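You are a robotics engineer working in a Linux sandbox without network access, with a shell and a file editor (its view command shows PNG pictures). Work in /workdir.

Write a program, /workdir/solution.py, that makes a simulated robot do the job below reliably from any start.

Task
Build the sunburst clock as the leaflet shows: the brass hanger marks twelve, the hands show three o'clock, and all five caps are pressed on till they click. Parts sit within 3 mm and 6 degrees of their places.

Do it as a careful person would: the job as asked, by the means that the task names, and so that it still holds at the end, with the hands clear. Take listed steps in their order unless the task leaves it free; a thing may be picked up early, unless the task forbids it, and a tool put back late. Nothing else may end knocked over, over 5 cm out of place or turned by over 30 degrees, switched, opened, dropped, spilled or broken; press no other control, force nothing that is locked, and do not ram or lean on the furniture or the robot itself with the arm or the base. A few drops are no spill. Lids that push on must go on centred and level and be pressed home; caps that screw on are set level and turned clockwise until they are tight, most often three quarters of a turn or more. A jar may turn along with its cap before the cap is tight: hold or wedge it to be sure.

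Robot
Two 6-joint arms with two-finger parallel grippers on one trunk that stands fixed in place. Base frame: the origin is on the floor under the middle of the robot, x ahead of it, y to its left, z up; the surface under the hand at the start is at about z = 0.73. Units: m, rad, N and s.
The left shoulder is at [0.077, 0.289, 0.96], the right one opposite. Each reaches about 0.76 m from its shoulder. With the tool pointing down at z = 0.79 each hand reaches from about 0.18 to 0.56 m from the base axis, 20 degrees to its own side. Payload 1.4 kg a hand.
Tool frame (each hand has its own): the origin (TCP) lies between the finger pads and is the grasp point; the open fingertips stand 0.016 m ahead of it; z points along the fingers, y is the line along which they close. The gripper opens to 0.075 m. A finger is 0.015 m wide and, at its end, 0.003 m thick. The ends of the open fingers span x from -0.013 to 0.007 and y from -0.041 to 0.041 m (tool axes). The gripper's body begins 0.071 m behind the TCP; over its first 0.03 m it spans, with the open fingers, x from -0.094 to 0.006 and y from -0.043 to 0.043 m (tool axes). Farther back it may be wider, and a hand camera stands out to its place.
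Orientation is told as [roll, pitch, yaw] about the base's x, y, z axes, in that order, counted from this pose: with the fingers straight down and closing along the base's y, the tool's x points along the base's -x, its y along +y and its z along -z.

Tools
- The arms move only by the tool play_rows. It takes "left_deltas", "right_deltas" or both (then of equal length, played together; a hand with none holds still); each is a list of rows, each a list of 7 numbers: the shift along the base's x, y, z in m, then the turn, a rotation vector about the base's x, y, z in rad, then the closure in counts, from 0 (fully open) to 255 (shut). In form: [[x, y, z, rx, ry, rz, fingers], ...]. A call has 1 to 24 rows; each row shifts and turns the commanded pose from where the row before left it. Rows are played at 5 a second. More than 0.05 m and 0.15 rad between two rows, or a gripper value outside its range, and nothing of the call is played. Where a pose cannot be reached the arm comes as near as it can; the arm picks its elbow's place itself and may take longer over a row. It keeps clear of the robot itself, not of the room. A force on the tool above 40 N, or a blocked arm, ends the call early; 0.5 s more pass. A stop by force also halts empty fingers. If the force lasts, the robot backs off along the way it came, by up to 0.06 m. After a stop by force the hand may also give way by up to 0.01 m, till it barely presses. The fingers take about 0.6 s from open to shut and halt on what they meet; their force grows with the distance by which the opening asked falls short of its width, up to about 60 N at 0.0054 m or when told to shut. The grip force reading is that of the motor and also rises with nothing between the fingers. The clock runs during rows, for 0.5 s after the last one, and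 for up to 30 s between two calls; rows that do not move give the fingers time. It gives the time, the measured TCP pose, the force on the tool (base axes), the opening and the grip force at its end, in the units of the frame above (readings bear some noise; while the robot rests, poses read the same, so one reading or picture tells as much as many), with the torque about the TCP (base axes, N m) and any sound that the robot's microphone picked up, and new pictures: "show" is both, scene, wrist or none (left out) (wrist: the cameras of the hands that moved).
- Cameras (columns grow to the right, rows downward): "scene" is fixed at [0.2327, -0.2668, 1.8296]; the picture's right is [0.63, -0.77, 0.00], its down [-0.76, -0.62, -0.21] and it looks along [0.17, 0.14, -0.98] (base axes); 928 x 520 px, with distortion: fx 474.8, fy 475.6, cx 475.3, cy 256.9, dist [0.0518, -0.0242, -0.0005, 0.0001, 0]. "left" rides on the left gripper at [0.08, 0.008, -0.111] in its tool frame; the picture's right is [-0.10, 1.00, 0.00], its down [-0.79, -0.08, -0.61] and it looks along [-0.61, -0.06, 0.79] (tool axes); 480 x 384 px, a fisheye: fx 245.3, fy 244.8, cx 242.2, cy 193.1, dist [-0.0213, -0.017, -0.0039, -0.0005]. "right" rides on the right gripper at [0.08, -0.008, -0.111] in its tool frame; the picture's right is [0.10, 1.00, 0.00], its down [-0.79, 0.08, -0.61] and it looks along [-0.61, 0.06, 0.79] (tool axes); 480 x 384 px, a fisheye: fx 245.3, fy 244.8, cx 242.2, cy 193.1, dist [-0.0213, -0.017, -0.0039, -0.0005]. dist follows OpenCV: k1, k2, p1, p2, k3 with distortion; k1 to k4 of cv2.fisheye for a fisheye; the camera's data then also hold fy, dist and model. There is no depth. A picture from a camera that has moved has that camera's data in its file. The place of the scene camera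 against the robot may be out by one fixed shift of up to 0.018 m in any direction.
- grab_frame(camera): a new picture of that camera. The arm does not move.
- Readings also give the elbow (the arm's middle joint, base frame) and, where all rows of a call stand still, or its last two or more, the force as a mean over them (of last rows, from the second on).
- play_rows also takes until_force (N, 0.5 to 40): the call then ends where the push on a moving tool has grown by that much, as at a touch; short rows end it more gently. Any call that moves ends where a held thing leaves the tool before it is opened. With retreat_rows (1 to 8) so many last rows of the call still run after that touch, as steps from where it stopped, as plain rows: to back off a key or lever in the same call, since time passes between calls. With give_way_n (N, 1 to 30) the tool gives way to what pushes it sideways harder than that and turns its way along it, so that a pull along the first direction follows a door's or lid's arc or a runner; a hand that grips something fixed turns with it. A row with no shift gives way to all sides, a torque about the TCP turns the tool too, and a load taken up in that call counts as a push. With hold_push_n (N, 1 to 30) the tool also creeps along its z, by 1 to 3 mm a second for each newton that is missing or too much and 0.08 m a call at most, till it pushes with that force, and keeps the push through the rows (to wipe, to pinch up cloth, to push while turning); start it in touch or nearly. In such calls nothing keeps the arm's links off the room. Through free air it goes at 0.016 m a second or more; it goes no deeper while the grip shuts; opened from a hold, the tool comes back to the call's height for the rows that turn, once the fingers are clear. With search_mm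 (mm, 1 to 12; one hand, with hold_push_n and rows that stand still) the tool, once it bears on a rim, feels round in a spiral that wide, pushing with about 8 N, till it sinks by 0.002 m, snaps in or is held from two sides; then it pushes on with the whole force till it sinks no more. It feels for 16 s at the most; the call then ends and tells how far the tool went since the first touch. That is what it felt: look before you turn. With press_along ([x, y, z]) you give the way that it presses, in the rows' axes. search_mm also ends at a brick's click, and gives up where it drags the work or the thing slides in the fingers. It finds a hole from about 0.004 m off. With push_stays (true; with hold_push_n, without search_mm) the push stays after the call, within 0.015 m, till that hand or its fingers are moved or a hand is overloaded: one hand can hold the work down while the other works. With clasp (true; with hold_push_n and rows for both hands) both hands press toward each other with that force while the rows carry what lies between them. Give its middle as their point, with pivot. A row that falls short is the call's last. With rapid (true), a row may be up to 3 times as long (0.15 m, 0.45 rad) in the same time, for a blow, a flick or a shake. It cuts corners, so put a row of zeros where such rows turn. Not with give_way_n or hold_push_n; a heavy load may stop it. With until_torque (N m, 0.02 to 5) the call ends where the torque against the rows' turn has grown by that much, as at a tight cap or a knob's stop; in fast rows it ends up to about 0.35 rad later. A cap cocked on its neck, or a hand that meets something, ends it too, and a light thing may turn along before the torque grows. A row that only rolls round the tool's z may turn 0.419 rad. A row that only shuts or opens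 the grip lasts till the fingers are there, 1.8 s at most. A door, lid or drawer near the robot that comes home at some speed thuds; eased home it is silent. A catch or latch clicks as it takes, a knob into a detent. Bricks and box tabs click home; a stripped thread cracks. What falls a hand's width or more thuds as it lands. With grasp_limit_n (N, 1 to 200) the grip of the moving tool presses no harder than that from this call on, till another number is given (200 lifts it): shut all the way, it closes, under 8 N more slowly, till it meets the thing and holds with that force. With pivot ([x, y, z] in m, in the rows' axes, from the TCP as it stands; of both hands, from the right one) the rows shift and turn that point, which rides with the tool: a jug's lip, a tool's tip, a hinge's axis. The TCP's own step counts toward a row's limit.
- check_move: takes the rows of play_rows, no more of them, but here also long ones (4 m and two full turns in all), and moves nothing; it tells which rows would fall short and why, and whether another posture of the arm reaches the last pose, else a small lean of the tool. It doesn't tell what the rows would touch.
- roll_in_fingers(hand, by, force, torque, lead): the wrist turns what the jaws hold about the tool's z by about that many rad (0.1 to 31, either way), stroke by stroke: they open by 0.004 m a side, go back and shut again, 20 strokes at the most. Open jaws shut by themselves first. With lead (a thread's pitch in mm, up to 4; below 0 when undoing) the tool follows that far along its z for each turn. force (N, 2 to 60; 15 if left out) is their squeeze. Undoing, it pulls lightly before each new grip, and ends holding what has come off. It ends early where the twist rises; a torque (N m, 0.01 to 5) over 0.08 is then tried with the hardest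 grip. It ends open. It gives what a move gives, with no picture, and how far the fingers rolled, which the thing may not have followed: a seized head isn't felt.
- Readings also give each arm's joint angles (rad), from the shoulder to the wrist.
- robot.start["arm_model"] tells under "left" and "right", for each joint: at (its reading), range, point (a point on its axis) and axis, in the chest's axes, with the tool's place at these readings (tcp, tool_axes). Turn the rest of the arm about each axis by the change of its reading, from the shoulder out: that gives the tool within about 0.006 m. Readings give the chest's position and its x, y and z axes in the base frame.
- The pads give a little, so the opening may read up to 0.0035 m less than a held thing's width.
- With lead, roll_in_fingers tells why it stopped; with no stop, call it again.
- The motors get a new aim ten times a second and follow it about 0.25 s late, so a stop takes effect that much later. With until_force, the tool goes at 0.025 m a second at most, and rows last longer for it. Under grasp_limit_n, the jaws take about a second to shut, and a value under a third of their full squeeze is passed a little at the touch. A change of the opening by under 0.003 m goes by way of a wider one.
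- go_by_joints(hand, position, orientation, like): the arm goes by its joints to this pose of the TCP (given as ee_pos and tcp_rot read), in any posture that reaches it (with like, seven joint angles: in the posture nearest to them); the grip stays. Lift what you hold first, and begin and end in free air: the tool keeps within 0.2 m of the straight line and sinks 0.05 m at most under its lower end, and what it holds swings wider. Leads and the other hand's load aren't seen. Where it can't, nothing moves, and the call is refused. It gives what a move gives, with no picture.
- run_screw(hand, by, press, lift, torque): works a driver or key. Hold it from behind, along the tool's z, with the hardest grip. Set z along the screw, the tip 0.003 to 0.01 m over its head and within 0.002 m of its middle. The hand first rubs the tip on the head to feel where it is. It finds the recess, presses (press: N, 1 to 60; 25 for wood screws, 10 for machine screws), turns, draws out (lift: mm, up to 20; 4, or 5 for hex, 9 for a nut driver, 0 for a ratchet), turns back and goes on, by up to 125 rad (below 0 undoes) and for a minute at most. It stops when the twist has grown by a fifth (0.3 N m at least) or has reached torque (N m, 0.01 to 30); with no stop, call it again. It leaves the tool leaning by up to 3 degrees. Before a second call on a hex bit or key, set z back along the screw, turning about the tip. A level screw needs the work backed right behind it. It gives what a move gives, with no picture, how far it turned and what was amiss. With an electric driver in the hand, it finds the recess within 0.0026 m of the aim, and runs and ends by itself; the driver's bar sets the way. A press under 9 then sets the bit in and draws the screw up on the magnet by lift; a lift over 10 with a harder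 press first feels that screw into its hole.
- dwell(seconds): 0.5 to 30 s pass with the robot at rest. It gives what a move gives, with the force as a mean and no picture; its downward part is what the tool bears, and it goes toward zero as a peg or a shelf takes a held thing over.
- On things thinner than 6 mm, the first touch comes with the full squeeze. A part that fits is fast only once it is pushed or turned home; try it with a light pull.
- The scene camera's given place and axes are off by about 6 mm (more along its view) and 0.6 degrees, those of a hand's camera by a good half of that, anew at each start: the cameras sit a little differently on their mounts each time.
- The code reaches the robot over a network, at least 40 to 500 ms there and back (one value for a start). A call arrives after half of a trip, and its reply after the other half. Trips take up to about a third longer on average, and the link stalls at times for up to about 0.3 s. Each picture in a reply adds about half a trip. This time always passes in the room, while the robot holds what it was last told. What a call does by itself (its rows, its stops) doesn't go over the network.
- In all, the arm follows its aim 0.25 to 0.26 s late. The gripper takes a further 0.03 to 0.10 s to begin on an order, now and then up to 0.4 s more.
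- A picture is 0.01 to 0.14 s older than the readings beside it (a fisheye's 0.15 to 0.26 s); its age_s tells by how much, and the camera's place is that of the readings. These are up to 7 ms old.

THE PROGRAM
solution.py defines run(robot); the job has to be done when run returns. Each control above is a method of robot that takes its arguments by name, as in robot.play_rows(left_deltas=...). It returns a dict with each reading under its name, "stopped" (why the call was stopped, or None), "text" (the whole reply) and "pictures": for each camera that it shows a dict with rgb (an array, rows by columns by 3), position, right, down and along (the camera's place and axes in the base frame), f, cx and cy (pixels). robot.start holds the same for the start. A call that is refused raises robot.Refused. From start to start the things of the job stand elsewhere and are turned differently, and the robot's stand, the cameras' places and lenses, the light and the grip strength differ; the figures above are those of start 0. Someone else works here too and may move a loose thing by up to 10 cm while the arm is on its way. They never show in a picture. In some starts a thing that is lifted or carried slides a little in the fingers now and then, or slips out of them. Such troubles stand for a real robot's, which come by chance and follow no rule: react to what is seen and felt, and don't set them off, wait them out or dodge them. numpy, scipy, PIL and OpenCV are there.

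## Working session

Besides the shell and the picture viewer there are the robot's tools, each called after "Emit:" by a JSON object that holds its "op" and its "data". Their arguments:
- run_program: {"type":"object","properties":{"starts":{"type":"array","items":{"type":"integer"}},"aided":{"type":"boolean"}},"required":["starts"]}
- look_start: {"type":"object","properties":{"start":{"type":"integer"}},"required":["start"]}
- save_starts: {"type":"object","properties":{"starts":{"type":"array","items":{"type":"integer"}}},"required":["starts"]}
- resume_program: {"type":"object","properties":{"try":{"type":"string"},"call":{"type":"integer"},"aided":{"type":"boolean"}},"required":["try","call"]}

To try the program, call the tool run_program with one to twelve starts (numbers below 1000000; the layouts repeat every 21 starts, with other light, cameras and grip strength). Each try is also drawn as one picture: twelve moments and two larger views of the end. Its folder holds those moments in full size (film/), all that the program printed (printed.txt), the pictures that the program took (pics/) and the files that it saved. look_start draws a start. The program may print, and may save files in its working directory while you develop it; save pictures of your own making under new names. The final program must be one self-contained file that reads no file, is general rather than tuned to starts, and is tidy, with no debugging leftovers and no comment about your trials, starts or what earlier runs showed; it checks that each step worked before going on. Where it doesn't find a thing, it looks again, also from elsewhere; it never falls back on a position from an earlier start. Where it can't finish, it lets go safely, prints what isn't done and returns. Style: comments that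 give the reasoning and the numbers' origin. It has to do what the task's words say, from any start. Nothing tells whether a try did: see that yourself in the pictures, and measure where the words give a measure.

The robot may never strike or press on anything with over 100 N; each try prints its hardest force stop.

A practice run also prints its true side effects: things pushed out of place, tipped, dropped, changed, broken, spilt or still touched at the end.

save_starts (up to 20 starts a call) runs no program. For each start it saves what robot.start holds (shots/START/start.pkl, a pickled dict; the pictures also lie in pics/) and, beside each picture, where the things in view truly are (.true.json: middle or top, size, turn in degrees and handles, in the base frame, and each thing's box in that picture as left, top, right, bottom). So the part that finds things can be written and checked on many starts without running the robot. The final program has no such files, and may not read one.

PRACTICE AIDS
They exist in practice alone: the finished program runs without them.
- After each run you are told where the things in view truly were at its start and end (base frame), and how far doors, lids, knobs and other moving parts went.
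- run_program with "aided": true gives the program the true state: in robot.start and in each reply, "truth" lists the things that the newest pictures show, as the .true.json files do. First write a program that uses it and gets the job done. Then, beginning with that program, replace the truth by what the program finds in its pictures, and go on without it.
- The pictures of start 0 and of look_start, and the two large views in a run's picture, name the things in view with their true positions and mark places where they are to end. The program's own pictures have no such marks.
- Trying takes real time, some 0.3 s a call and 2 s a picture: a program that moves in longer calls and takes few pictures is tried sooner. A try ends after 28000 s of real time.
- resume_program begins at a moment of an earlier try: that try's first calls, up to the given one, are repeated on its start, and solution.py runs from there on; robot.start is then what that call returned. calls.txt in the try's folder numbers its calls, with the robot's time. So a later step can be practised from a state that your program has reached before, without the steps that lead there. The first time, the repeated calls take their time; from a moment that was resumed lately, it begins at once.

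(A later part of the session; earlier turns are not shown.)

Emit:
{"op": "run_program", "data": {"starts": [222,223,224,225,226,227,228,229,230,231,232,233]}}

```text
start 222: the program ran to its end; ended at 2042 s after 1051 calls; force stops 1, the hardest at 40 N; side effects: none; picture: runs/025_start222/film.png
truly, at the start (base frame, m): padauk clock wedge middle [0.48, 0.248, 0.737], turned -12.0 degrees; maple clock wedge middle [0.361, -0.621, 0.746], turned -39.0 degrees; walnut clock wedge middle [0.455, -0.06, 0.746], turned 151.0 degrees; padauk clock wedge middle [0.655, -0.572, 0.737], turned -94.0 degrees; maple clock wedge middle [0.678, 0.047, 0.737], turned -85.0 degrees; walnut clock wedge middle [0.377, -0.418, 0.746], turned 0.0 degrees; padauk clock wedge middle [0.285, -0.034, 0.737], turned 74.0 degrees; maple clock wedge middle [0.478, -0.66, 0.743], turned -117.0 degrees; walnut clock wedge middle [0.335, 0.142, 0.746], turned -114.0 degrees; padauk clock wedge middle [0.377, -0.502, 0.746], turned 180.0 degrees; maple clock wedge middle [0.485, 0.076, 0.746], turned -3.0 degrees; walnut clock wedge middle [0.647, -0.455, 0.74], turned 95.0 degrees; clock rosette middle [0.67, -0.084, 0.735], turned 95.0 degrees; short hour hand middle [0.565, -0.468, 0.75], turned -90.0 degrees; long minute hand middle [0.597, -0.568, 0.75], turned -90.0 degrees; brass clock cap middle [0.62, -0.021, 0.745], turned -15.0 degrees
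truly, at the end (base frame, m): padauk clock wedge middle [0.463, -0.299, 0.768], turned -90.0 degrees; maple clock wedge middle [0.514, -0.269, 0.768], turned -30.0 degrees; walnut clock wedge middle [0.434, -0.19, 0.768], turned 120.0 degrees; padauk clock wedge middle [0.521, -0.24, 0.768], turned 0.0 degrees; maple clock wedge middle [0.434, -0.291, 0.768], turned -120.0 degrees; walnut clock wedge middle [0.492, -0.29, 0.768], turned -60.0 degrees; padauk clock wedge middle [0.463, -0.182, 0.768], turned 90.0 degrees; maple clock wedge middle [0.413, -0.211, 0.768], turned 150.0 degrees; walnut clock wedge middle [0.413, -0.269, 0.768], turned -150.0 degrees; padauk clock wedge middle [0.404, -0.241, 0.768], turned 179.0 degrees; maple clock wedge middle [0.492, -0.19, 0.768], turned 60.0 degrees; walnut clock wedge middle [0.513, -0.212, 0.768], turned 30.0 degrees; clock rosette middle [0.463, -0.24, 0.78], turned 111.0 degrees; short hour hand middle [0.463, -0.253, 0.789], turned -90.0 degrees; long minute hand middle [0.485, -0.24, 0.798], turned 1.0 degrees; brass clock cap middle [0.543, -0.24, 0.781], turned 30.0 degrees
the right arm stopped: stopped in row 5 (right hand): the held thing left the tool; the co
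the right arm stopped: stopped in row 5 (right hand): the force on the tool passed its lim
the right arm didn't arrive
the fingers missed the maple wedge
the right arm stopped: stopped in row 2 (right hand): the held thing left the tool; the co
cpu 66

start 223: the program ran to its end; ended at 2167 s after 1181 calls; force stops 0; side effects: none; picture: runs/025_start223/film.png
truly, at the start (base frame, m): padauk clock wedge middle [0.483, -0.012, 0.746], turned 180.0 degrees; maple clock wedge middle [0.326, -0.588, 0.747], turned -93.0 degrees; walnut clock wedge middle [0.377, -0.012, 0.746], turned 0.0 degrees; padauk clock wedge middle [0.482, -0.433, 0.746], turned 125.0 degrees; maple clock wedge middle [0.483, 0.156, 0.746], turned 180.0 degrees; walnut clock wedge middle [0.377, -0.368, 0.746], turned 0.0 degrees; padauk clock wedge middle [0.377, 0.221, 0.743], turned -179.0 degrees; maple clock wedge middle [0.481, -0.582, 0.746], turned -129.0 degrees; walnut clock wedge middle [0.284, 0.173, 0.737], turned -86.0 degrees; padauk clock wedge middle [0.301, -0.274, 0.737], turned 96.0 degrees; maple clock wedge middle [0.676, 0.153, 0.737], turned 172.0 degrees; walnut clock wedge middle [0.348, -0.446, 0.746], turned -13.0 degrees; clock rosette middle [0.674, -0.398, 0.735], turned -87.0 degrees; short hour hand middle [0.565, -0.418, 0.75], turned -90.0 degrees; long minute hand middle [0.597, -0.518, 0.75], turned -90.0 degrees; brass clock cap middle [0.653, -0.163, 0.736], turned -24.0 degrees
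truly, at the end (base frame, m): padauk clock wedge middle [0.464, -0.248, 0.768], turned -91.0 degrees; maple clock wedge middle [0.514, -0.219, 0.768], turned -30.0 degrees; walnut clock wedge middle [0.513, -0.161, 0.768], turned 30.0 degrees; padauk clock wedge middle [0.405, -0.19, 0.768], turned -180.0 degrees; maple clock wedge middle [0.413, -0.161, 0.768], turned 150.0 degrees; walnut clock wedge middle [0.492, -0.24, 0.768], turned -61.0 degrees; padauk clock wedge middle [0.464, -0.131, 0.768], turned 90.0 degrees; maple clock wedge middle [0.435, -0.24, 0.768], turned -121.0 degrees; walnut clock wedge middle [0.412, -0.219, 0.768], turned -150.0 degrees; padauk clock wedge middle [0.521, -0.191, 0.768], turned 0.0 degrees; maple clock wedge middle [0.492, -0.14, 0.768], turned 60.0 degrees; walnut clock wedge middle [0.435, -0.14, 0.768], turned 120.0 degrees; clock rosette middle [0.463, -0.19, 0.78], turned -120.0 degrees; short hour hand middle [0.464, -0.203, 0.789], turned -90.0 degrees; long minute hand middle [0.486, -0.19, 0.798], turned 1.0 degrees; brass clock cap middle [0.543, -0.19, 0.781], turned -87.0 degrees
the right arm stopped: stopped in row 2 (right hand): the held thing left the tool; the co
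cpu 53

start 224: the program ran to its end; ended at 1775 s after 977 calls; force stops 0; side effects: none; picture: runs/025_start224/film.png
truly, at the start (base frame, m): padauk clock wedge middle [0.6, -0.021, 0.746], turned 162.0 degrees; maple clock wedge middle [0.337, -0.608, 0.741], turned 148.0 degrees; walnut clock wedge middle [0.314, -0.021, 0.744], turned 12.0 degrees; padauk clock wedge middle [0.483, -0.452, 0.746], turned 0.0 degrees; maple clock wedge middle [0.677, 0.164, 0.737], turned -37.0 degrees; walnut clock wedge middle [0.288, -0.295, 0.737], turned -94.0 degrees; padauk clock wedge middle [0.29, -0.17, 0.737], turned 75.0 degrees; maple clock wedge middle [0.504, -0.561, 0.746], turned -177.0 degrees; walnut clock wedge middle [0.345, 0.1, 0.746], turned -172.0 degrees; padauk clock wedge middle [0.345, -0.403, 0.746], turned -147.0 degrees; maple clock wedge middle [0.476, 0.022, 0.746], turned 153.0 degrees; walnut clock wedge middle [0.483, -0.368, 0.746], turned 180.0 degrees; clock rosette middle [0.666, -0.123, 0.735], turned -120.0 degrees; short hour hand middle [0.565, -0.418, 0.75], turned -90.0 degrees; long minute hand middle [0.597, -0.518, 0.75], turned -90.0 degrees; brass clock cap middle [0.441, 0.304, 0.736], turned -22.0 degrees
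truly, at the end (base frame, m): padauk clock wedge middle [0.52, -0.191, 0.768], turned 0.0 degrees; maple clock wedge middle [0.413, -0.161, 0.768], turned 150.0 degrees; walnut clock wedge middle [0.434, -0.14, 0.768], turned 120.0 degrees; padauk clock wedge middle [0.463, -0.133, 0.768], turned 90.0 degrees; maple clock wedge middle [0.492, -0.141, 0.768], turned 60.0 degrees; walnut clock wedge middle [0.492, -0.24, 0.768], turned -60.0 degrees; padauk clock wedge middle [0.463, -0.248, 0.768], turned -90.0 degrees; maple clock wedge middle [0.434, -0.24, 0.768], turned -120.0 degrees; walnut clock wedge middle [0.513, -0.161, 0.768], turned 30.0 degrees; padauk clock wedge middle [0.404, -0.19, 0.768], turned -180.0 degrees; maple clock wedge middle [0.513, -0.219, 0.768], turned -30.0 degrees; walnut clock wedge middle [0.413, -0.219, 0.768], turned -150.0 degrees; clock rosette middle [0.463, -0.19, 0.78], turned -149.0 degrees; short hour hand middle [0.463, -0.203, 0.789], turned -90.0 degrees; long minute hand middle [0.485, -0.191, 0.798], turned -2.0 degrees; brass clock cap middle [0.543, -0.19, 0.781], turned -98.0 degrees
cpu 41

start 225: the program ran to its end; ended at 1693 s after 1003 calls; force stops 0; side effects: none; picture: runs/025_start225/film.png
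truly, at the start (base frame, m): padauk clock wedge middle [0.681, 0.138, 0.737], turned 65.0 degrees; maple clock wedge middle [0.386, -0.414, 0.746], turned -66.0 degrees; walnut clock wedge middle [0.353, 0.157, 0.746], turned -86.0 degrees; padauk clock wedge middle [0.483, -0.452, 0.746], turned 0.0 degrees; maple clock wedge middle [0.474, 0.047, 0.746], turned -95.0 degrees; walnut clock wedge middle [0.287, -0.561, 0.737], turned 81.0 degrees; padauk clock wedge middle [0.307, 0.066, 0.743], turned 13.0 degrees; maple clock wedge middle [0.483, -0.536, 0.746], turned 180.0 degrees; walnut clock wedge middle [0.651, 0.029, 0.742], turned -179.0 degrees; padauk clock wedge middle [0.284, -0.357, 0.737], turned -103.0 degrees; maple clock wedge middle [0.503, 0.225, 0.737], turned 165.0 degrees; walnut clock wedge middle [0.456, -0.642, 0.737], turned 165.0 degrees; clock rosette middle [0.655, -0.207, 0.735], turned -40.0 degrees; short hour hand middle [0.565, -0.418, 0.75], turned -90.0 degrees; long minute hand middle [0.597, -0.518, 0.75], turned -90.0 degrees; brass clock cap middle [0.425, 0.169, 0.745], turned 140.0 degrees
truly, at the end (base frame, m): padauk clock wedge middle [0.521, -0.19, 0.768], turned 0.0 degrees; maple clock wedge middle [0.513, -0.219, 0.768], turned -31.0 degrees; walnut clock wedge middle [0.492, -0.24, 0.768], turned -61.0 degrees; padauk clock wedge middle [0.463, -0.248, 0.768], turned -91.0 degrees; maple clock wedge middle [0.434, -0.241, 0.768], turned -120.0 degrees; walnut clock wedge middle [0.434, -0.14, 0.768], turned 120.0 degrees; padauk clock wedge middle [0.463, -0.132, 0.768], turned 90.0 degrees; maple clock wedge middle [0.413, -0.162, 0.768], turned 150.0 degrees; walnut clock wedge middle [0.514, -0.161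, 0.768], turned 30.0 degrees; padauk clock wedge middle [0.404, -0.191, 0.768], turned -180.0 degrees; maple clock wedge middle [0.491, -0.14, 0.768], turned 60.0 degrees; walnut clock wedge middle [0.413, -0.219, 0.768], turned -150.0 degrees; clock rosette middle [0.463, -0.19, 0.78], turned -111.0 degrees; short hour hand middle [0.463, -0.203, 0.789], turned -90.0 degrees; long minute hand middle [0.485, -0.19, 0.798], turned 0.0 degrees; brass clock cap middle [0.463, -0.11, 0.781], turned 155.0 degrees
the right arm stopped: stopped in row 14 (right hand): the held thing left the tool; the c
the right arm stopped: stopped in row 5 (right hand): the held thing left the tool; the co
the left arm stopped: stopped in row 14 (left hand): the held thing left the tool; the com
the left arm stopped: stopped in row 9 (left hand): the held thing left the tool; the comm
the left arm stopped: stopped in row 1 (left hand): the held thing left the tool; the comm
cpu 50

start 226: the program ran to its end; ended at 2620 s after 1316 calls; force stops 0; side effects: none; picture: runs/025_start226/film.png
truly, at the start (base frame, m): padauk clock wedge middle [0.474, 0.007, 0.746], turned 75.0 degrees; maple clock wedge middle [0.687, -0.6, 0.737], turned 119.0 degrees; walnut clock wedge middle [0.377, -0.012, 0.746], turned 0.0 degrees; padauk clock wedge middle [0.391, -0.379, 0.746], turned 89.0 degrees; maple clock wedge middle [0.501, 0.147, 0.746], turned 23.0 degrees; walnut clock wedge middle [0.507, -0.55, 0.746], turned 46.0 degrees; padauk clock wedge middle [0.321, 0.196, 0.746], turned -25.0 degrees; maple clock wedge middle [0.652, -0.424, 0.742], turned -1.0 degrees; walnut clock wedge middle [0.444, 0.237, 0.737], turned 170.0 degrees; padauk clock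 wedge middle [0.324, -0.646, 0.737], turned 32.0 degrees; maple clock wedge middle [0.688, 0.068, 0.737], turned -173.0 degrees; walnut clock wedge middle [0.481, -0.372, 0.746], turned -18.0 degrees; clock rosette middle [0.307, -0.436, 0.74], turned -98.0 degrees; short hour hand middle [0.565, -0.418, 0.75], turned -90.0 degrees; long minute hand middle [0.597, -0.518, 0.75], turned -90.0 degrees; brass clock cap middle [0.651, 0.007, 0.736], turned -96.0 degrees
truly, at the end (base frame, m): padauk clock wedge middle [0.521, -0.189, 0.768], turned 1.0 degrees; maple clock wedge middle [0.513, -0.218, 0.768], turned -30.0 degrees; walnut clock wedge middle [0.434, -0.14, 0.768], turned 120.0 degrees; padauk clock wedge middle [0.404, -0.19, 0.768], turned 179.0 degrees; maple clock wedge middle [0.435, -0.24, 0.768], turned -120.0 degrees; walnut clock wedge middle [0.413, -0.219, 0.768], turned -150.0 degrees; padauk clock wedge middle [0.463, -0.248, 0.768], turned -90.0 degrees; maple clock wedge middle [0.412, -0.16, 0.768], turned 150.0 degrees; walnut clock wedge middle [0.513, -0.16, 0.768], turned 31.0 degrees; padauk clock wedge middle [0.462, -0.132, 0.768], turned 90.0 degrees; maple clock wedge middle [0.491, -0.139, 0.768], turned 60.0 degrees; walnut clock wedge middle [0.492, -0.242, 0.773], turned -61.0 degrees; clock rosette middle [0.463, -0.189, 0.78], turned -54.0 degrees; short hour hand middle [0.462, -0.202, 0.79], turned -90.0 degrees; long minute hand middle [0.485, -0.189, 0.799], turned 0.0 degrees; brass clock cap middle [0.463, -0.189, 0.81], turned -18.0 degrees
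the fingers didn't get down beside the lying cap
cpu 52

start 227: the program ran to its end; ended at 1729 s after 1058 calls; force stops 0; side effects: none; picture: runs/025_start227/film.png
truly, at the start (base frame, m): padauk clock wedge middle [0.403, -0.066, 0.746], turned -17.0 degrees; maple clock wedge middle [0.33, -0.54, 0.746], turned -48.0 degrees; walnut clock wedge middle [0.574, -0.028, 0.746], turned 86.0 degrees; padauk clock wedge middle [0.483, -0.502, 0.746], turned 0.0 degrees; maple clock wedge middle [0.483, 0.106, 0.746], turned 180.0 degrees; walnut clock wedge middle [0.277, -0.427, 0.737], turned -85.0 degrees; padauk clock wedge middle [0.298, 0.017, 0.742], turned 3.0 degrees; maple clock wedge middle [0.484, -0.414, 0.746], turned 174.0 degrees; walnut clock wedge middle [0.304, 0.146, 0.737], turned 105.0 degrees; padauk clock wedge middle [0.437, -0.657, 0.741], turned 0.0 degrees; maple clock wedge middle [0.483, 0.022, 0.746], turned 0.0 degrees; walnut clock wedge middle [0.649, -0.422, 0.743], turned -174.0 degrees; clock rosette middle [0.65, -0.491, 0.735], turned -92.0 degrees; short hour hand middle [0.565, -0.468, 0.75], turned -90.0 degrees; long minute hand middle [0.597, -0.568, 0.75], turned -90.0 degrees; brass clock cap middle [0.653, 0.006, 0.736], turned 138.0 degrees
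truly, at the end (base frame, m): padauk clock wedge middle [0.463, -0.299, 0.768], turned -90.0 degrees; maple clock wedge middle [0.434, -0.291, 0.768], turned -120.0 degrees; walnut clock wedge middle [0.513, -0.212, 0.768], turned 30.0 degrees; padauk clock wedge middle [0.521, -0.241, 0.768], turned 0.0 degrees; maple clock wedge middle [0.513, -0.27, 0.768], turned -30.0 degrees; walnut clock wedge middle [0.492, -0.291, 0.768], turned -60.0 degrees; padauk clock wedge middle [0.463, -0.183, 0.768], turned 90.0 degrees; maple clock wedge middle [0.413, -0.212, 0.768], turned 150.0 degrees; walnut clock wedge middle [0.413, -0.269, 0.768], turned -150.0 degrees; padauk clock wedge middle [0.405, -0.24, 0.768], turned -180.0 degrees; maple clock wedge middle [0.492, -0.19, 0.768], turned 60.0 degrees; walnut clock wedge middle [0.434, -0.191, 0.768], turned 120.0 degrees; clock rosette middle [0.463, -0.24, 0.78], turned -121.0 degrees; short hour hand middle [0.463, -0.254, 0.789], turned -90.0 degrees; long minute hand middle [0.485, -0.241, 0.798], turned 0.0 degrees; brass clock cap middle [0.463, -0.24, 0.81], turned 169.0 degrees
the right arm stopped: stopped in row 16 (right hand): the held thing left the tool; the c
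the right arm stopped: stopped in row 5 (right hand): the held thing left the tool; the co
cpu 46

start 228: the program ran to its end; ended at 1701 s after 875 calls; force stops 0; side effects: none; picture: runs/025_start228/film.png
truly, at the start (base frame, m): padauk clock wedge middle [0.362, 0.164, 0.737], turned 34.0 degrees; maple clock wedge middle [0.229, -0.444, 0.737], turned 89.0 degrees; walnut clock wedge middle [0.628, -0.059, 0.737], turned -96.0 degrees; padauk clock wedge middle [0.437, -0.604, 0.746], turned 67.0 degrees; maple clock wedge middle [0.521, -0.058, 0.746], turned -161.0 degrees; walnut clock wedge middle [0.327, -0.468, 0.746], turned 0.0 degrees; padauk clock wedge middle [0.598, 0.046, 0.743], turned 9.0 degrees; maple clock wedge middle [0.458, -0.731, 0.737], turned -159.0 degrees; walnut clock wedge middle [0.299, 0.001, 0.746], turned 85.0 degrees; padauk clock wedge middle [0.22, -0.571, 0.737], turned -93.0 degrees; maple clock wedge middle [0.405, -0.061, 0.746], turned 80.0 degrees; walnut clock wedge middle [0.44, -0.459, 0.746], turned -81.0 degrees; clock rosette middle [0.595, -0.364, 0.74], turned 169.0 degrees; short hour hand middle [0.515, -0.518, 0.75], turned -90.0 degrees; long minute hand middle [0.547, -0.618, 0.75], turned -90.0 degrees; brass clock cap middle [0.619, -0.25, 0.736], turned -103.0 degrees
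truly, at the end (base frame, m): padauk clock wedge middle [0.47, -0.291, 0.768], turned 0.0 degrees; maple clock wedge middle [0.362, -0.261, 0.768], turned 150.0 degrees; walnut clock wedge middle [0.363, -0.319, 0.768], turned -150.0 degrees; padauk clock wedge middle [0.413, -0.233, 0.768], turned 90.0 degrees; maple clock wedge middle [0.463, -0.319, 0.768], turned -30.0 degrees; walnut clock wedge middle [0.463, -0.261, 0.768], turned 30.0 degrees; padauk clock wedge middle [0.354, -0.29, 0.768], turned 180.0 degrees; maple clock wedge middle [0.384, -0.341, 0.768], turned -120.0 degrees; walnut clock wedge middle [0.384, -0.24, 0.768], turned 120.0 degrees; padauk clock wedge middle [0.412, -0.348, 0.768], turned -90.0 degrees; maple clock wedge middle [0.442, -0.24, 0.768], turned 60.0 degrees; walnut clock wedge middle [0.442, -0.34, 0.768], turned -60.0 degrees; clock rosette middle [0.413, -0.29, 0.78], turned 168.0 degrees; short hour hand middle [0.413, -0.303, 0.789], turned -90.0 degrees; long minute hand middle [0.435, -0.29, 0.798], turned 0.0 degrees; brass clock cap middle [0.413, -0.37, 0.781], turned -89.0 degrees
the fingers missed the padauk wedge
the right arm didn't arrive
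cpu 61

start 229: the program ran to its end; ended at 2083 s after 1245 calls; force stops 0; side effects: none; picture: runs/025_start229/film.png
truly, at the start (base frame, m): padauk clock wedge middle [0.483, -0.012, 0.746], turned 180.0 degrees; maple clock wedge middle [0.464, -0.603, 0.742], turned 8.0 degrees; walnut clock wedge middle [0.381, 0.159, 0.746], turned -17.0 degrees; padauk clock wedge middle [0.433, -0.379, 0.746], turned -178.0 degrees; maple clock wedge middle [0.265, 0.072, 0.737], turned -69.0 degrees; walnut clock wedge middle [0.64, -0.245, 0.741], turned 89.0 degrees; padauk clock wedge middle [0.377, 0.072, 0.746], turned 180.0 degrees; maple clock wedge middle [0.355, -0.621, 0.737], turned -38.0 degrees; walnut clock wedge middle [0.502, 0.26, 0.737], turned -65.0 degrees; padauk clock wedge middle [0.306, -0.406, 0.743], turned -121.0 degrees; maple clock wedge middle [0.547, 0.077, 0.746], turned 138.0 degrees; walnut clock wedge middle [0.282, -0.274, 0.74], turned 32.0 degrees; clock rosette middle [0.743, -0.439, 0.735], turned 63.0 degrees; short hour hand middle [0.565, -0.418, 0.75], turned -90.0 degrees; long minute hand middle [0.597, -0.518, 0.75], turned -90.0 degrees; brass clock cap middle [0.499, 0.151, 0.745], turned -49.0 degrees
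truly, at the end (base frame, m): padauk clock wedge middle [0.521, -0.19, 0.768], turned -1.0 degrees; maple clock wedge middle [0.491, -0.139, 0.768], turned 58.0 degrees; walnut clock wedge middle [0.413, -0.218, 0.768], turned -151.0 degrees; padauk clock wedge middle [0.404, -0.189, 0.768], turned 179.0 degrees; maple clock wedge middle [0.434, -0.24, 0.768], turned -121.0 degrees; walnut clock wedge middle [0.513, -0.16, 0.768], turned 28.0 degrees; padauk clock wedge middle [0.462, -0.248, 0.768], turned -90.0 degrees; maple clock wedge middle [0.513, -0.219, 0.768], turned -31.0 degrees; walnut clock wedge middle [0.491, -0.24, 0.768], turned -60.0 degrees; padauk clock wedge middle [0.463, -0.131, 0.768], turned 88.0 degrees; maple clock wedge middle [0.412, -0.16, 0.768], turned 149.0 degrees; walnut clock wedge middle [0.434, -0.139, 0.768], turned 118.0 degrees; clock rosette middle [0.463, -0.19, 0.78], turned 65.0 degrees; short hour hand middle [0.463, -0.203, 0.789], turned -90.0 degrees; long minute hand middle [0.485, -0.19, 0.798], turned 0.0 degrees; brass clock cap middle [0.463, -0.109, 0.781], turned -96.0 degrees
cpu 61

start 230: the program ran to its end; ended at 1870 s after 1136 calls; force stops 0; side effects: none; picture: runs/025_start230/film.png
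truly, at the start (base frame, m): padauk clock wedge middle [0.372, 0.101, 0.746], turned 109.0 degrees; maple clock wedge middle [0.339, -0.598, 0.744], turned 32.0 degrees; walnut clock wedge middle [0.597, 0.086, 0.746], turned -15.0 degrees; padauk clock wedge middle [0.462, -0.618, 0.74], turned 168.0 degrees; maple clock wedge middle [0.503, -0.017, 0.746], turned -167.0 degrees; walnut clock wedge middle [0.352, -0.365, 0.746], turned -156.0 degrees; padauk clock wedge middle [0.277, 0.165, 0.737], turned -79.0 degrees; maple clock wedge middle [0.483, -0.536, 0.746], turned 180.0 degrees; walnut clock wedge middle [0.484, 0.072, 0.746], turned -172.0 degrees; padauk clock wedge middle [0.377, -0.452, 0.746], turned 180.0 degrees; maple clock wedge middle [0.388, 0.277, 0.737], turned 57.0 degrees; walnut clock wedge middle [0.494, -0.422, 0.746], turned -86.0 degrees; clock rosette middle [0.675, -0.516, 0.735], turned 149.0 degrees; short hour hand middle [0.565, -0.418, 0.75], turned -90.0 degrees; long minute hand middle [0.597, -0.518, 0.75], turned -90.0 degrees; brass clock cap middle [0.539, 0.238, 0.736], turned 7.0 degrees
truly, at the end (base frame, m): padauk clock wedge middle [0.463, -0.132, 0.768], turned 92.0 degrees; maple clock wedge middle [0.412, -0.161, 0.768], turned 150.0 degrees; walnut clock wedge middle [0.513, -0.161, 0.768], turned 30.0 degrees; padauk clock wedge middle [0.521, -0.19, 0.768], turned 0.0 degrees; maple clock wedge middle [0.513, -0.219, 0.768], turned -30.0 degrees; walnut clock wedge middle [0.412, -0.219, 0.768], turned -150.0 degrees; padauk clock wedge middle [0.462, -0.249, 0.768], turned -89.0 degrees; maple clock wedge middle [0.433, -0.24, 0.768], turned -120.0 degrees; walnut clock wedge middle [0.433, -0.14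, 0.768], turned 121.0 degrees; padauk clock wedge middle [0.404, -0.19, 0.768], turned 180.0 degrees; maple clock wedge middle [0.492, -0.14, 0.768], turned 61.0 degrees; walnut clock wedge middle [0.491, -0.241, 0.768], turned -58.0 degrees; clock rosette middle [0.463, -0.19, 0.78], turned 134.0 degrees; short hour hand middle [0.463, -0.203, 0.789], turned -90.0 degrees; long minute hand middle [0.485, -0.19, 0.798], turned 0.0 degrees; brass clock cap middle [0.463, -0.27, 0.781], turned 114.0 degrees
cpu 47

start 231: the program ran to its end; ended at 1992 s after 1116 calls; force stops 0; side effects: none; picture: runs/025_start231/film.png
truly, at the start (base frame, m): padauk clock wedge middle [0.675, 0.078, 0.737], turned 14.0 degrees; maple clock wedge middle [0.39, -0.619, 0.742], turned 107.0 degrees; walnut clock wedge middle [0.379, 0.06, 0.746], turned -52.0 degrees; padauk clock wedge middle [0.521, -0.587, 0.746], turned 26.0 degrees; maple clock wedge middle [0.478, 0.221, 0.744], turned 16.0 degrees; walnut clock wedge middle [0.377, -0.368, 0.746], turned 0.0 degrees; padauk clock wedge middle [0.278, -0.155, 0.737], turned 88.0 degrees; maple clock wedge middle [0.285, -0.524, 0.737], turned -78.0 degrees; walnut clock wedge middle [0.342, 0.242, 0.737], turned -166.0 degrees; padauk clock wedge middle [0.377, -0.452, 0.746], turned 180.0 degrees; maple clock wedge middle [0.51, 0.061, 0.746], turned 177.0 degrees; walnut clock wedge middle [0.483, -0.368, 0.746], turned 180.0 degrees; clock rosette middle [0.473, -0.478, 0.744], turned -33.0 degrees; short hour hand middle [0.565, -0.418, 0.75], turned -90.0 degrees; long minute hand middle [0.597, -0.518, 0.75], turned -90.0 degrees; brass clock cap middle [0.556, 0.142, 0.745], turned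 -172.0 degrees
truly, at the end (base frame, m): padauk clock wedge middle [0.521, -0.19, 0.768], turned 0.0 degrees; maple clock wedge middle [0.413, -0.161, 0.768], turned 149.0 degrees; walnut clock wedge middle [0.433, -0.14, 0.768], turned 120.0 degrees; padauk clock wedge middle [0.463, -0.248, 0.768], turned -90.0 degrees; maple clock wedge middle [0.492, -0.14, 0.768], turned 60.0 degrees; walnut clock wedge middle [0.492, -0.24, 0.768], turned -60.0 degrees; padauk clock wedge middle [0.463, -0.132, 0.768], turned 90.0 degrees; maple clock wedge middle [0.513, -0.219, 0.768], turned -30.0 degrees; walnut clock wedge middle [0.514, -0.161, 0.768], turned 30.0 degrees; padauk clock wedge middle [0.404, -0.19, 0.768], turned 180.0 degrees; maple clock wedge middle [0.434, -0.241, 0.768], turned -120.0 degrees; walnut clock wedge middle [0.413, -0.219, 0.768], turned -150.0 degrees; clock rosette middle [0.463, -0.19, 0.78], turned -18.0 degrees; short hour hand middle [0.463, -0.204, 0.789], turned -90.0 degrees; long minute hand middle [0.485, -0.19, 0.798], turned 0.0 degrees; brass clock cap middle [0.463, -0.27, 0.781], turned 126.0 degrees
the fingers missed the cap
the fingers missed the cap
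cpu 50

start 232: the program ran to its end; ended at 1472 s after 866 calls; force stops 0; side effects: clock maple is still touched; picture: runs/025_start232/film.png
truly, at the start (base frame, m): padauk clock wedge middle [0.3, -0.105, 0.74], turned 85.0 degrees; maple clock wedge middle [0.32, -0.53, 0.745], turned -171.0 degrees; walnut clock wedge middle [0.363, 0.021, 0.746], turned -88.0 degrees; padauk clock wedge middle [0.696, -0.496, 0.737], turned 27.0 degrees; maple clock wedge middle [0.528, 0.242, 0.742], turned 66.0 degrees; walnut clock wedge middle [0.377, -0.368, 0.746], turned 0.0 degrees; padauk clock wedge middle [0.415, 0.244, 0.742], turned -71.0 degrees; maple clock wedge middle [0.503, -0.599, 0.744], turned 35.0 degrees; walnut clock wedge middle [0.508, 0.036, 0.746], turned -57.0 degrees; padauk clock wedge middle [0.377, -0.452, 0.746], turned 180.0 degrees; maple clock wedge middle [0.692, 0.127, 0.737], turned -34.0 degrees; walnut clock wedge middle [0.661, -0.362, 0.737], turned -86.0 degrees; clock rosette middle [0.647, -0.279, 0.74], turned 2.0 degrees; short hour hand middle [0.565, -0.418, 0.75], turned -90.0 degrees; long minute hand middle [0.597, -0.518, 0.75], turned -90.0 degrees; brass clock cap middle [0.612, 0.201, 0.745], turned -155.0 degrees
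truly, at the end (base frame, m): padauk clock wedge middle [0.461, -0.132, 0.768], turned 87.0 degrees; maple clock wedge middle [0.413, -0.162, 0.768], turned 151.0 degrees; walnut clock wedge middle [0.363, 0.021, 0.746], turned -88.0 degrees; padauk clock wedge middle [0.521, -0.19, 0.768], turned 1.0 degrees; maple clock wedge middle [0.492, -0.141, 0.778], turned 60.0 degrees; walnut clock wedge middle [0.327, -0.67, 0.737], turned 30.0 degrees; padauk clock wedge middle [0.463, -0.248, 0.768], turned -90.0 degrees; maple clock wedge middle [0.513, -0.219, 0.768], turned -29.0 degrees; walnut clock wedge middle [0.508, 0.036, 0.746], turned -57.0 degrees; padauk clock wedge middle [0.404, -0.191, 0.768], turned -180.0 degrees; maple clock wedge middle [0.434, -0.24, 0.768], turned -120.0 degrees; walnut clock wedge middle [0.661, -0.362, 0.737], turned -86.0 degrees; clock rosette middle [0.648, -0.279, 0.74], turned 2.0 degrees; short hour hand middle [0.546, -0.41, 0.743], turned -82.0 degrees; long minute hand middle [0.597, -0.518, 0.75], turned -90.0 degrees; brass clock cap middle [0.612, 0.201, 0.745], turned -155.0 degrees
the right arm stopped: stopped in row 15 (right hand): the held thing left the tool; the c
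the right arm stopped: stopped in row 2 (right hand): the held thing left the tool; the co
the right arm can't get there
the right arm stopped: stopped in row 10 (right hand): the held thing left the tool; the c
the right arm stopped: stopped in row 1 (right hand): the held thing left the tool; the co
cut off time
cpu 72

start 233: the program ran to its end; ended at 1806 s after 913 calls; force stops 0; side effects: none; picture: runs/025_start233/film.png
truly, at the start (base frame, m): padauk clock wedge middle [0.708, 0.157, 0.737], turned 130.0 degrees; maple clock wedge middle [0.3, -0.59, 0.741], turned -18.0 degrees; walnut clock wedge middle [0.628, 0.002, 0.746], turned -147.0 degrees; padauk clock wedge middle [0.489, -0.381, 0.746], turned -29.0 degrees; maple clock wedge middle [0.51, 0.231, 0.743], turned 136.0 degrees; walnut clock wedge middle [0.377, -0.368, 0.746], turned 0.0 degrees; padauk clock wedge middle [0.34, -0.007, 0.746], turned 97.0 degrees; maple clock wedge middle [0.667, -0.447, 0.737], turned -109.0 degrees; walnut clock wedge middle [0.384, 0.196, 0.746], turned 85.0 degrees; padauk clock wedge middle [0.318, -0.451, 0.745], turned -147.0 degrees; maple clock wedge middle [0.498, -0.017, 0.746], turned -9.0 degrees; walnut clock wedge middle [0.482, -0.595, 0.745], turned -171.0 degrees; clock rosette middle [0.656, -0.247, 0.735], turned -166.0 degrees; short hour hand middle [0.565, -0.418, 0.75], turned -90.0 degrees; long minute hand middle [0.597, -0.518, 0.75], turned -90.0 degrees; brass clock cap middle [0.423, 0.128, 0.745], turned 64.0 degrees
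truly, at the end (base frame, m): padauk clock wedge middle [0.52, -0.19, 0.768], turned 0.0 degrees; maple clock wedge middle [0.513, -0.219, 0.768], turned -30.0 degrees; walnut clock wedge middle [0.513, -0.161, 0.768], turned 30.0 degrees; padauk clock wedge middle [0.463, -0.248, 0.768], turned -90.0 degrees; maple clock wedge middle [0.413, -0.162, 0.768], turned 150.0 degrees; walnut clock wedge middle [0.491, -0.24, 0.768], turned -60.0 degrees; padauk clock wedge middle [0.463, -0.132, 0.768], turned 90.0 degrees; maple clock wedge middle [0.434, -0.24, 0.768], turned -120.0 degrees; walnut clock wedge middle [0.412, -0.219, 0.768], turned -150.0 degrees; padauk clock wedge middle [0.404, -0.19, 0.768], turned 180.0 degrees; maple clock wedge middle [0.492, -0.14, 0.768], turned 60.0 degrees; walnut clock wedge middle [0.434, -0.14, 0.768], turned 120.0 degrees; clock rosette middle [0.462, -0.19, 0.78], turned -166.0 degrees; short hour hand middle [0.463, -0.203, 0.789], turned -90.0 degrees; long minute hand middle [0.485, -0.19, 0.798], turned 0.0 degrees; brass clock cap middle [0.463, -0.11, 0.781], turned 18.0 degrees
cpu 43
```

```bash
cd /workdir; for n in 222 223 224 225 226 227 228 229 230 231 232 233; do echo "== $n: $(grep -c DONE runs/025_start$n/log.txt) done; $(grep -c TROUB runs/025_start$n/log.txt) troubles; $(tail -1 runs/025_start$n/printed.txt | cut -c1-100)"; done; ls -la --time-style=full-iso runs/025_start*/film.png; ls -la --time-style=full-iso runs/025_start*/log.txt; cat exp/lg.sh; cat exp/dbg.py exp/rec.py
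```

```text
== 222: 20 done; 5 troubles; cpu 66
== 223: 20 done; 1 troubles; cpu 53
== 224: 20 done; 0 troubles; cpu 41
== 225: 20 done; 5 troubles; cpu 50
== 226: 20 done; 1 troubles; cpu 52
== 227: 20 done; 2 troubles; cpu 46
== 228: 20 done; 2 troubles; cpu 61
== 229: 20 done; 0 troubles; cpu 61
== 230: 20 done; 0 troubles; cpu 47
== 231: 20 done; 2 troubles; cpu 50
== 232: 7 done; 5 troubles; cpu 72
== 233: 20 done; 0 troubles; cpu 43
-rw-r--r-- 1 agent agent 1629394 1970-01-01 00:00:00.000000000 +0000 runs/025_start222/film.png
-rw-r--r-- 1 agent agent 1518863 1970-01-01 00:00:00.000000000 +0000 runs/025_start223/film.png
-rw-r--r-- 1 agent agent 1518317 1970-01-01 00:00:00.000000000 +0000 runs/025_start224/film.png
-rw-r--r-- 1 agent agent 1652841 1970-01-01 00:00:00.000000000 +0000 runs/025_start225/film.png
-rw-r--r-- 1 agent agent 1543870 1970-01-01 00:00:00.000000000 +0000 runs/025_start226/film.png
-rw-r--r-- 1 agent agent 1627861 1970-01-01 00:00:00.000000000 +0000 runs/025_start227/film.png
-rw-r--r-- 1 agent agent 1501350 1970-01-01 00:00:00.000000000 +0000 runs/025_start228/film.png
-rw-r--r-- 1 agent agent 1510722 1970-01-01 00:00:00.000000000 +0000 runs/025_start229/film.png
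-rw-r--r-- 1 agent agent 1561454 1970-01-01 00:00:00.000000000 +0000 runs/025_start230/film.png
-rw-r--r-- 1 agent agent 1567766 1970-01-01 00:00:00.000000000 +0000 runs/025_start231/film.png
-rw-r--r-- 1 agent agent 1478135 1970-01-01 00:00:00.000000000 +0000 runs/025_start232/film.png
-rw-r--r-- 1 agent agent 1655656 1970-01-01 00:00:00.000000000 +0000 runs/025_start233/film.png
-rw-r--r-- 1 agent agent 61367 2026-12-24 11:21:46.260333218 +0000 runs/025_start222/log.txt
-rw-r--r-- 1 agent agent 72329 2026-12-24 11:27:09.976346871 +0000 runs/025_start223/log.txt
-rw-r--r-- 1 agent agent 57550 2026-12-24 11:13:59.812313544 +0000 runs/025_start224/log.txt
-rw-r--r-- 1 agent agent 61194 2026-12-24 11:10:43.876672947 +0000 runs/025_start225/log.txt
-rw-r--r-- 1 agent agent 80047 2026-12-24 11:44:41.100391206 +0000 runs/025_start226/log.txt
-rw-r--r-- 1 agent agent 62800 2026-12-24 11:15:43.724317926 +0000 runs/025_start227/log.txt
-rw-r--r-- 1 agent agent 82780 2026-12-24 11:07:47.476297839 +0000 runs/025_start228/log.txt
-rw-r--r-- 1 agent agent 73537 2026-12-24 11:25:29.412342630 +0000 runs/025_start229/log.txt
-rw-r--r-- 1 agent agent 65185 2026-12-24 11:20:08.020329074 +0000 runs/025_start230/log.txt
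-rw-r--r-- 1 agent agent 67232 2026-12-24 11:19:21.536327113 +0000 runs/025_start231/log.txt
-rw-r--r-- 1 agent agent 68036 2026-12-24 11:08:14.172298965 +0000 runs/025_start232/log.txt
-rw-r--r-- 1 agent agent 53094 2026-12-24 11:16:54.260548126 +0000 runs/025_start233/log.txt
#!/bin/bash
# lg.sh RUN [from_call to_call] [pattern]
awk -F'|' -v a=${2:-0} -v b=${3:-99999} '$1>=a && $1<=b' /workdir/runs/$1/log.txt | grep -E "${4:-PICK|FIT|LAY|seat|TROUBLE|SHOVE|DONE}" | sed 's/  */ /g; s/\[ /[/g; s/ wedge//; s/\. / /g; s/\.\]/]/g' | cut -c1-${W:-150}


# ---- development only
import os,sys
np.set_printoptions(precision=1,suppress=True,linewidth=200)
LOGF=open('log.txt','w') if '_start' in os.getcwd() else None
STATE={}
SC=np.r_[[1e3]*3,[1/DEG]*3]
def trace(*a):
    r=STATE.get('robot')
    if LOGF or STATE.get('loud'): print(*(['%d|%d'%(r.calls,r.clock)] if r else []),*[round(float(x),2) if isinstance(x,(float,np.floating)) else x for x in a],file=LOGF or sys.stdout,flush=True)
def snap(view,name,items=(),point=None,half=100,sc=3):
    if not LOGF: return
    im=cv2.resize(np.ascontiguousarray(view.rgb[:,:,::-1]),None,fx=sc,fy=sc,interpolation=cv2.INTER_CUBIC)
    for sh,T,bl in items:
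        for u in view.outline(sh,T,bl)[1]: cv2.circle(im,tuple(np.round(((u+.5)*sc-.5)*8).astype(int).tolist()),6,(0,255,0),-1,cv2.LINE_AA,3)
    u=np.clip((view.project(np.array(point))*sc).astype(int),half*sc,[im.shape[1]-half*sc,im.shape[0]-half*sc]); h=half*sc
    os.makedirs('s',exist_ok=True); cv2.imwrite('s/%04d_%s.jpg'%(STATE['robot'].calls,name),im[u[1]-h:u[1]+h,u[0]-h:u[0]+h])


# ---- development only: records every call and reply so that a run can be replayed offline
class Recorder:
    def __init__(self, robot):
        import pickle
        self._robot, self._file, self._dump = robot, open('log.pkl', 'wb'), pickle.dump
        self.Refused, self.start = robot.Refused, robot.start
        self.truth = robot.start.get('truth'); self.calls = 0; self.clock = 0
        self._save('start', {}, robot.start)

    def _save(self, name, kw, reply):
        if isinstance(reply, dict):
            reply = dict(reply)
            reply['pictures'] = {k: dict(p, rgb=int(p['rgb'].sum())) for k, p in (reply.get('pictures') or {}).items()}
        self._dump((name, kw, reply), self._file); self._file.flush()

    def __getattr__(self, name):
        def call(**kw):
            self.calls += 1
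            try:
                reply = getattr(self._robot, name)(**kw)
            except self.Refused as e:
                self._save(name, kw, str(e)); raise
            self._save(name, kw, reply)
            self.truth = reply.get('truth') or self.truth; self.clock = reply.get('clock', self.clock)
            return reply
        return call


_run = run


def run(robot):
    import time
    cv2.setNumThreads(1)
    try:
        STATE['robot']=Recorder(robot); _run(STATE['robot'])
    except SystemExit as e:
        print("cut off", e)
    finally:
        print('cpu %.0f' % time.process_time())
```

```bash
cd /workdir; ls runs/025_start226/film | head -20; W=170 exp/lg.sh 025_start226 0 99999 "PICK|LAY|TROUBLE|SHOVE|DONE|FIT" | head -150
```

```text
00_0s.png
01_56s.png
02_117s.png
03_254s.png
04_392s.png
05_609s.png
06_840s.png
07_1038s.png
08_1281s.png
09_1756s.png
10_2161s.png
11_2620s.png
46|92 PICK padauk [391.2 -366 745.2] right cost 1.32 risk 0.3 direct fine lean 0.0 turn 0.0 z 5.0 w 43.0 57.0
58|122 FIT padauk at 6 0.58
77|158 DONE padauk at 6 [0.6 -0.1 -1.1 -0.5 -1.6 -0.3]
77|158 PICK padauk [328.5 -637 737.6] right cost 0.71 risk 0.35 direct fine lean 0.0 turn 0.0 z 5.0 w 43.0 57.0
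89|183 FIT padauk at 9 0.62
106|218 DONE padauk at 9 [-0.4 1.1 -1.5 2 0.9 0.1]
106|218 PICK padauk [479.8 19.4 745 ] right cost 1.46 risk 1.13 direct fine lean 22.0 turn 0.0 z 5.0 w 43.0 57.0
115|233 FIT padauk at 12 0.53
126|253 DONE padauk at 12 [1.4 -0.1 -1.2 -1.2 -1.3 -0.1]
126|253 PICK padauk [333.4 195.3 744.5] left cost 4.95 risk 0.25 lean 0.0 turn 0.0 z 1.5 w 46.0 60.0
138|277 LAY padauk [400 80 739] cost 2.17 onward 1.1 spare 31.39
144|290 PICK padauk [397.5 80.9 745.5] right cost 1.8 risk 0.76 direct fine lean 15.0 turn 0.0 z 5.0 w 43.0 57.0
155|315 FIT padauk at 3 0.41
184|370 DONE padauk at 3 [-0.7 -0.1 -0.1 0.4 0.3 0.2]
184|370 PICK maple [513.1 152.9 745.9] left cost 4.91 risk 0.21 lean 7.0 turn 0.0 z 1.5 w 46.0 60.0
196|396 LAY maple [380 80 739] cost 2.28 onward 1.02 spare 24.83
203|411 PICK maple [376.3 83 745.5] right cost 1.72 risk 0.74 direct fine lean 11.0 turn 0.0 z 8.0 w 43.0 57.0
215|437 FIT maple at 4 0.36
241|487 DONE maple at 4 [0 0 0 0 0 0]
241|487 PICK maple [660.3 -423 740.8] right cost 5.27 risk 1.27 lean 45.0 turn 0.0 z 1.5 w 43.0 57.0
249|500 LAY maple [380 -360 739] cost 2.32 onward 0.77 spare 24.83
255|514 PICK maple [377.3 -358.8 745.5] right cost 0.77 risk 0.45 direct fine lean 4.0 turn 0.0 z 8.0 w 43.0 57.0
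266|539 FIT maple at 7 0.56
324|642 DONE maple at 7 [0 0 0 0 0 0]
324|642 PICK maple [682.1 67.7 736.7] left cost 6.64 risk 1.94 lean 45.0 turn 0.0 z 1.5 w 49.0 63.0
335|665 LAY maple [380 80 739] cost 3.4 onward 1.76 spare 21.01
342|680 PICK maple [376.3 81.5 745.5] right cost 2.43 risk 1.16 direct fine lean 11.0 turn 0.0 z 6.7 w 43.0 57.0
358|715 FIT maple at 10 0.7
398|791 DONE maple at 10 [0 0 0 0 0 0]
398|791 SHOVE maple [681.2 -590.4 735.8] right risk 11.16 gain 8.97 [-60.7 -34.9 0 ] 11.0 lean 50.0 2.27
409|823 PICK maple [621.2 -625.2 737.3] right cost 5.7 risk 1.7 lean 45.0 turn 0.0 z 1.5 w 43.0 57.0
419|842 LAY maple [320 -640 730] cost 3.6 onward 1.45 spare 24.83
426|857 PICK maple [320.3 -643.3 736.5] right cost 1.4 risk 0.87 direct fine lean 11.0 turn 0.0 z 6.7 w 43.0 57.0
436|879 FIT maple at 1 0.87
486|972 DONE maple at 1 [0 0 0 0 0 0]
486|972 PICK walnut [389.3 -8.1 745.2] right cost 0.89 risk 0.55 direct fine lean 0.0 turn 0.0 z 8.0 w 43.0 57.0
496|990 FIT walnut at 8 0.65
524|1044 DONE walnut at 8 [0 0 0 0 0 0]
524|1044 PICK walnut [489.9 -371.6 744.9] right cost 1.12 risk 0.67 direct fine lean 4.0 turn 0.0 z 8.0 w 43.0 57.0
535|1067 FIT walnut at 2 0.65
570|1133 DONE walnut at 2 [0 0 0 0 0 0]
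570|1133 PICK walnut [511.9 -541.7 745.3] right cost 1.63 risk 1.31 direct fine lean 4.0 turn 0.0 z 8.0 w 43.0 57.0
579|1149 FIT walnut at 5 0.75
660|1300 DONE walnut at 5 [0.7 0.2 5.7 -1.5 2.6 -0.5]
660|1300 PICK walnut [439.2 241 736.1] left cost 6.42 risk 1.72 lean 0.0 turn -10.0 z 1.5 w 33.84 40.84
671|1322 LAY walnut [400 20 739] cost 2.91 onward 1.75 spare 40.11
678|1338 PICK walnut [399.2 20.5 745.5] right cost 2.45 risk 0.86 direct fine lean 11.0 turn 0.0 z 6.7 w 43.0 57.0
690|1364 FIT walnut at 11 1.01
712|1404 DONE walnut at 11 [0 0 0 0 0 0]
712|1404 PICK cap [507.3 86 744.9] right cost 4.64 risk 0.64 lean 28.0 turn -45.0 z 1.5 w 13.0 27.0
720|1419 LAY cap [400 0 739] cost 1.45 onward 0.76 spare 62.52
726|1431 PICK cap [399.2 -2 744.9] right cost 0.69 risk 0.4 direct fine lean 0.0 turn -75.0 z 3.2 w 13.0 27.0
734|1444 FIT cap at 6 0.38
750|1476 DONE cap at 6 [0 0 0 -0 -0 -150]
750|1476 PICK cap [431.3 165 744.8] right cost 4.69 risk 0.69 lean 28.0 turn -45.0 z 1.5 w 13.0 27.0
759|1493 LAY cap [400 0 739] cost 1.55 onward 0.79 spare 62.52
765|1506 PICK cap [400.4 -0.8 744.9] right cost 0.72 risk 0.41 direct fine lean 0.0 turn -75.0 z 3.2 w 13.0 27.0
776|1525 FIT cap at 3 0.43
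806|1584 DONE cap at 3 [0 0 0 0 0 105]
806|1584 PICK cap [541 295.1 735.9] left cost 4.87 risk 0.17 lean 0.0 turn -90.0 z 1.5 w 13.0 27.0
818|1609 LAY cap [400 0 739] cost 2.03 onward 0.9 spare 61.12
825|1626 PICK cap [398.3 1.8 744.9] right cost 1.51 risk 0.4 direct fine lean 0.0 turn 15.0 z 3.2 w 13.0 27.0
838|1656 FIT cap at 9 0.45
992|1966 LAY cap [400 0 739] cost 1.64 onward 0.87 spare 61.12
999|1981 PICK cap [399.2 -1.1 744.9] right cost 1.05 risk 0.65 direct fine lean 0.0 turn 15.0 z 3.2 w 13.0 27.0
1009|2003 FIT cap at 9 0.44
1026|2037 DONE cap at 9 [0 0 0 -0 -0 -135]
1026|2037 PICK cap [651.6 222.5 735.9] left cost 5.46 risk 0.76 lean 34.0 turn 15.0 z 1.5 w 13.0 27.0
1038|2064 LAY cap [420 20 739] cost 2.28 onward 1.28 spare 74.49
1044|2077 PICK cap [421.5 19.1 744.9] right cost 1.97 risk 0.58 direct fine lean 7.0 turn -30.0 z 3.2 w 13.0 27.0
1057|2106 FIT cap at 12 0.76
1073|2140 DONE cap at 12 [0 0 0 -0 -0 -90]
1073|2140 PICK rosette [306.4 -431.3 738.7] right cost 0.68 risk 0.33 direct fine lean 0.0 turn -30.0 z 3.2 w 49.0 63.0
1084|2161 FIT rosette on the arbor 0.53
1182|2347 DONE rosette on the arbor [0.4 0.5 -0 -0.3 -0.4 45 ]
1182|2347 PICK hour hand [564.3 -406.7 749.9] right cost 1.7 risk 1.34 direct fine lean 7.0 turn -15.0 z 3.0 w 22.84 36.84
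1193|2369 FIT hour hand on the arbor 0.36
1203|2388 DONE hour hand on the arbor [-0.5 0.3 0.1 0.1 0.4 -0.1]
1203|2388 PICK minute hand [595.6 -498.6 749.6] right cost 3.78 risk 3.49 direct fine lean 28.0 turn -30.0 z 3.0 w 22.59 36.59
1213|2410 FIT minute hand on the arbor 0.53
1226|2435 DONE minute hand on the arbor [2 1.2 -0.8 -0 -0.5 -0.2]
1226|2435 PICK cap [655.1 8.3 735.9] right cost 5.68 risk 1.68 lean 45.0 turn -15.0 z 1.5 w 13.0 27.0
1234|2450 LAY cap [420 20 739] cost 1.87 onward 1.01 spare 75.32
1240|2463 PICK cap [418.3 19.7 744.9] right cost 0.9 risk 0.54 direct fine lean 0.0 turn 15.0 z 3.2 w 13.0 27.0
1244|2473 PICK upturned cap [416.6 19.8 744.7] right cost 4.37 risk 0.37 fine lean 45.0 turn -90.0 z 1.5 w 13.0 27.0
1253|2491 LAY lying cap [380 -340 739] cost 2.0 onward 0.45 spare 39.42
1260|2508 PICK lying cap [378.8 -338.7 746.3] right cost 4.33 risk 0.33 fine lean 45.0 turn 0.0 z 1.5 w 13.0 27.0
1266|2522 TROUBLE the fingers didn't get down beside the lying cap
1269|2525 PICK lying cap [382.2 -341.7 746.3] right cost 6.03 risk 2.03 fine lean 45.0 turn 0.0 z 1.5 w 13.0 27.0
1279|2543 LAY cap [400 -360 739] cost 1.32 onward 0.65 spare 49.73
1285|2557 PICK cap [398.5 -359.1 744.9] right cost 0.64 risk 0.28 direct fine lean 0.0 turn -45.0 z 3.2 w 13.0 27.0
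1295|2575 FIT cap on the arbor 0.37
1315|2615 DONE cap on the arbor [0 0 0 0 0 60]
```

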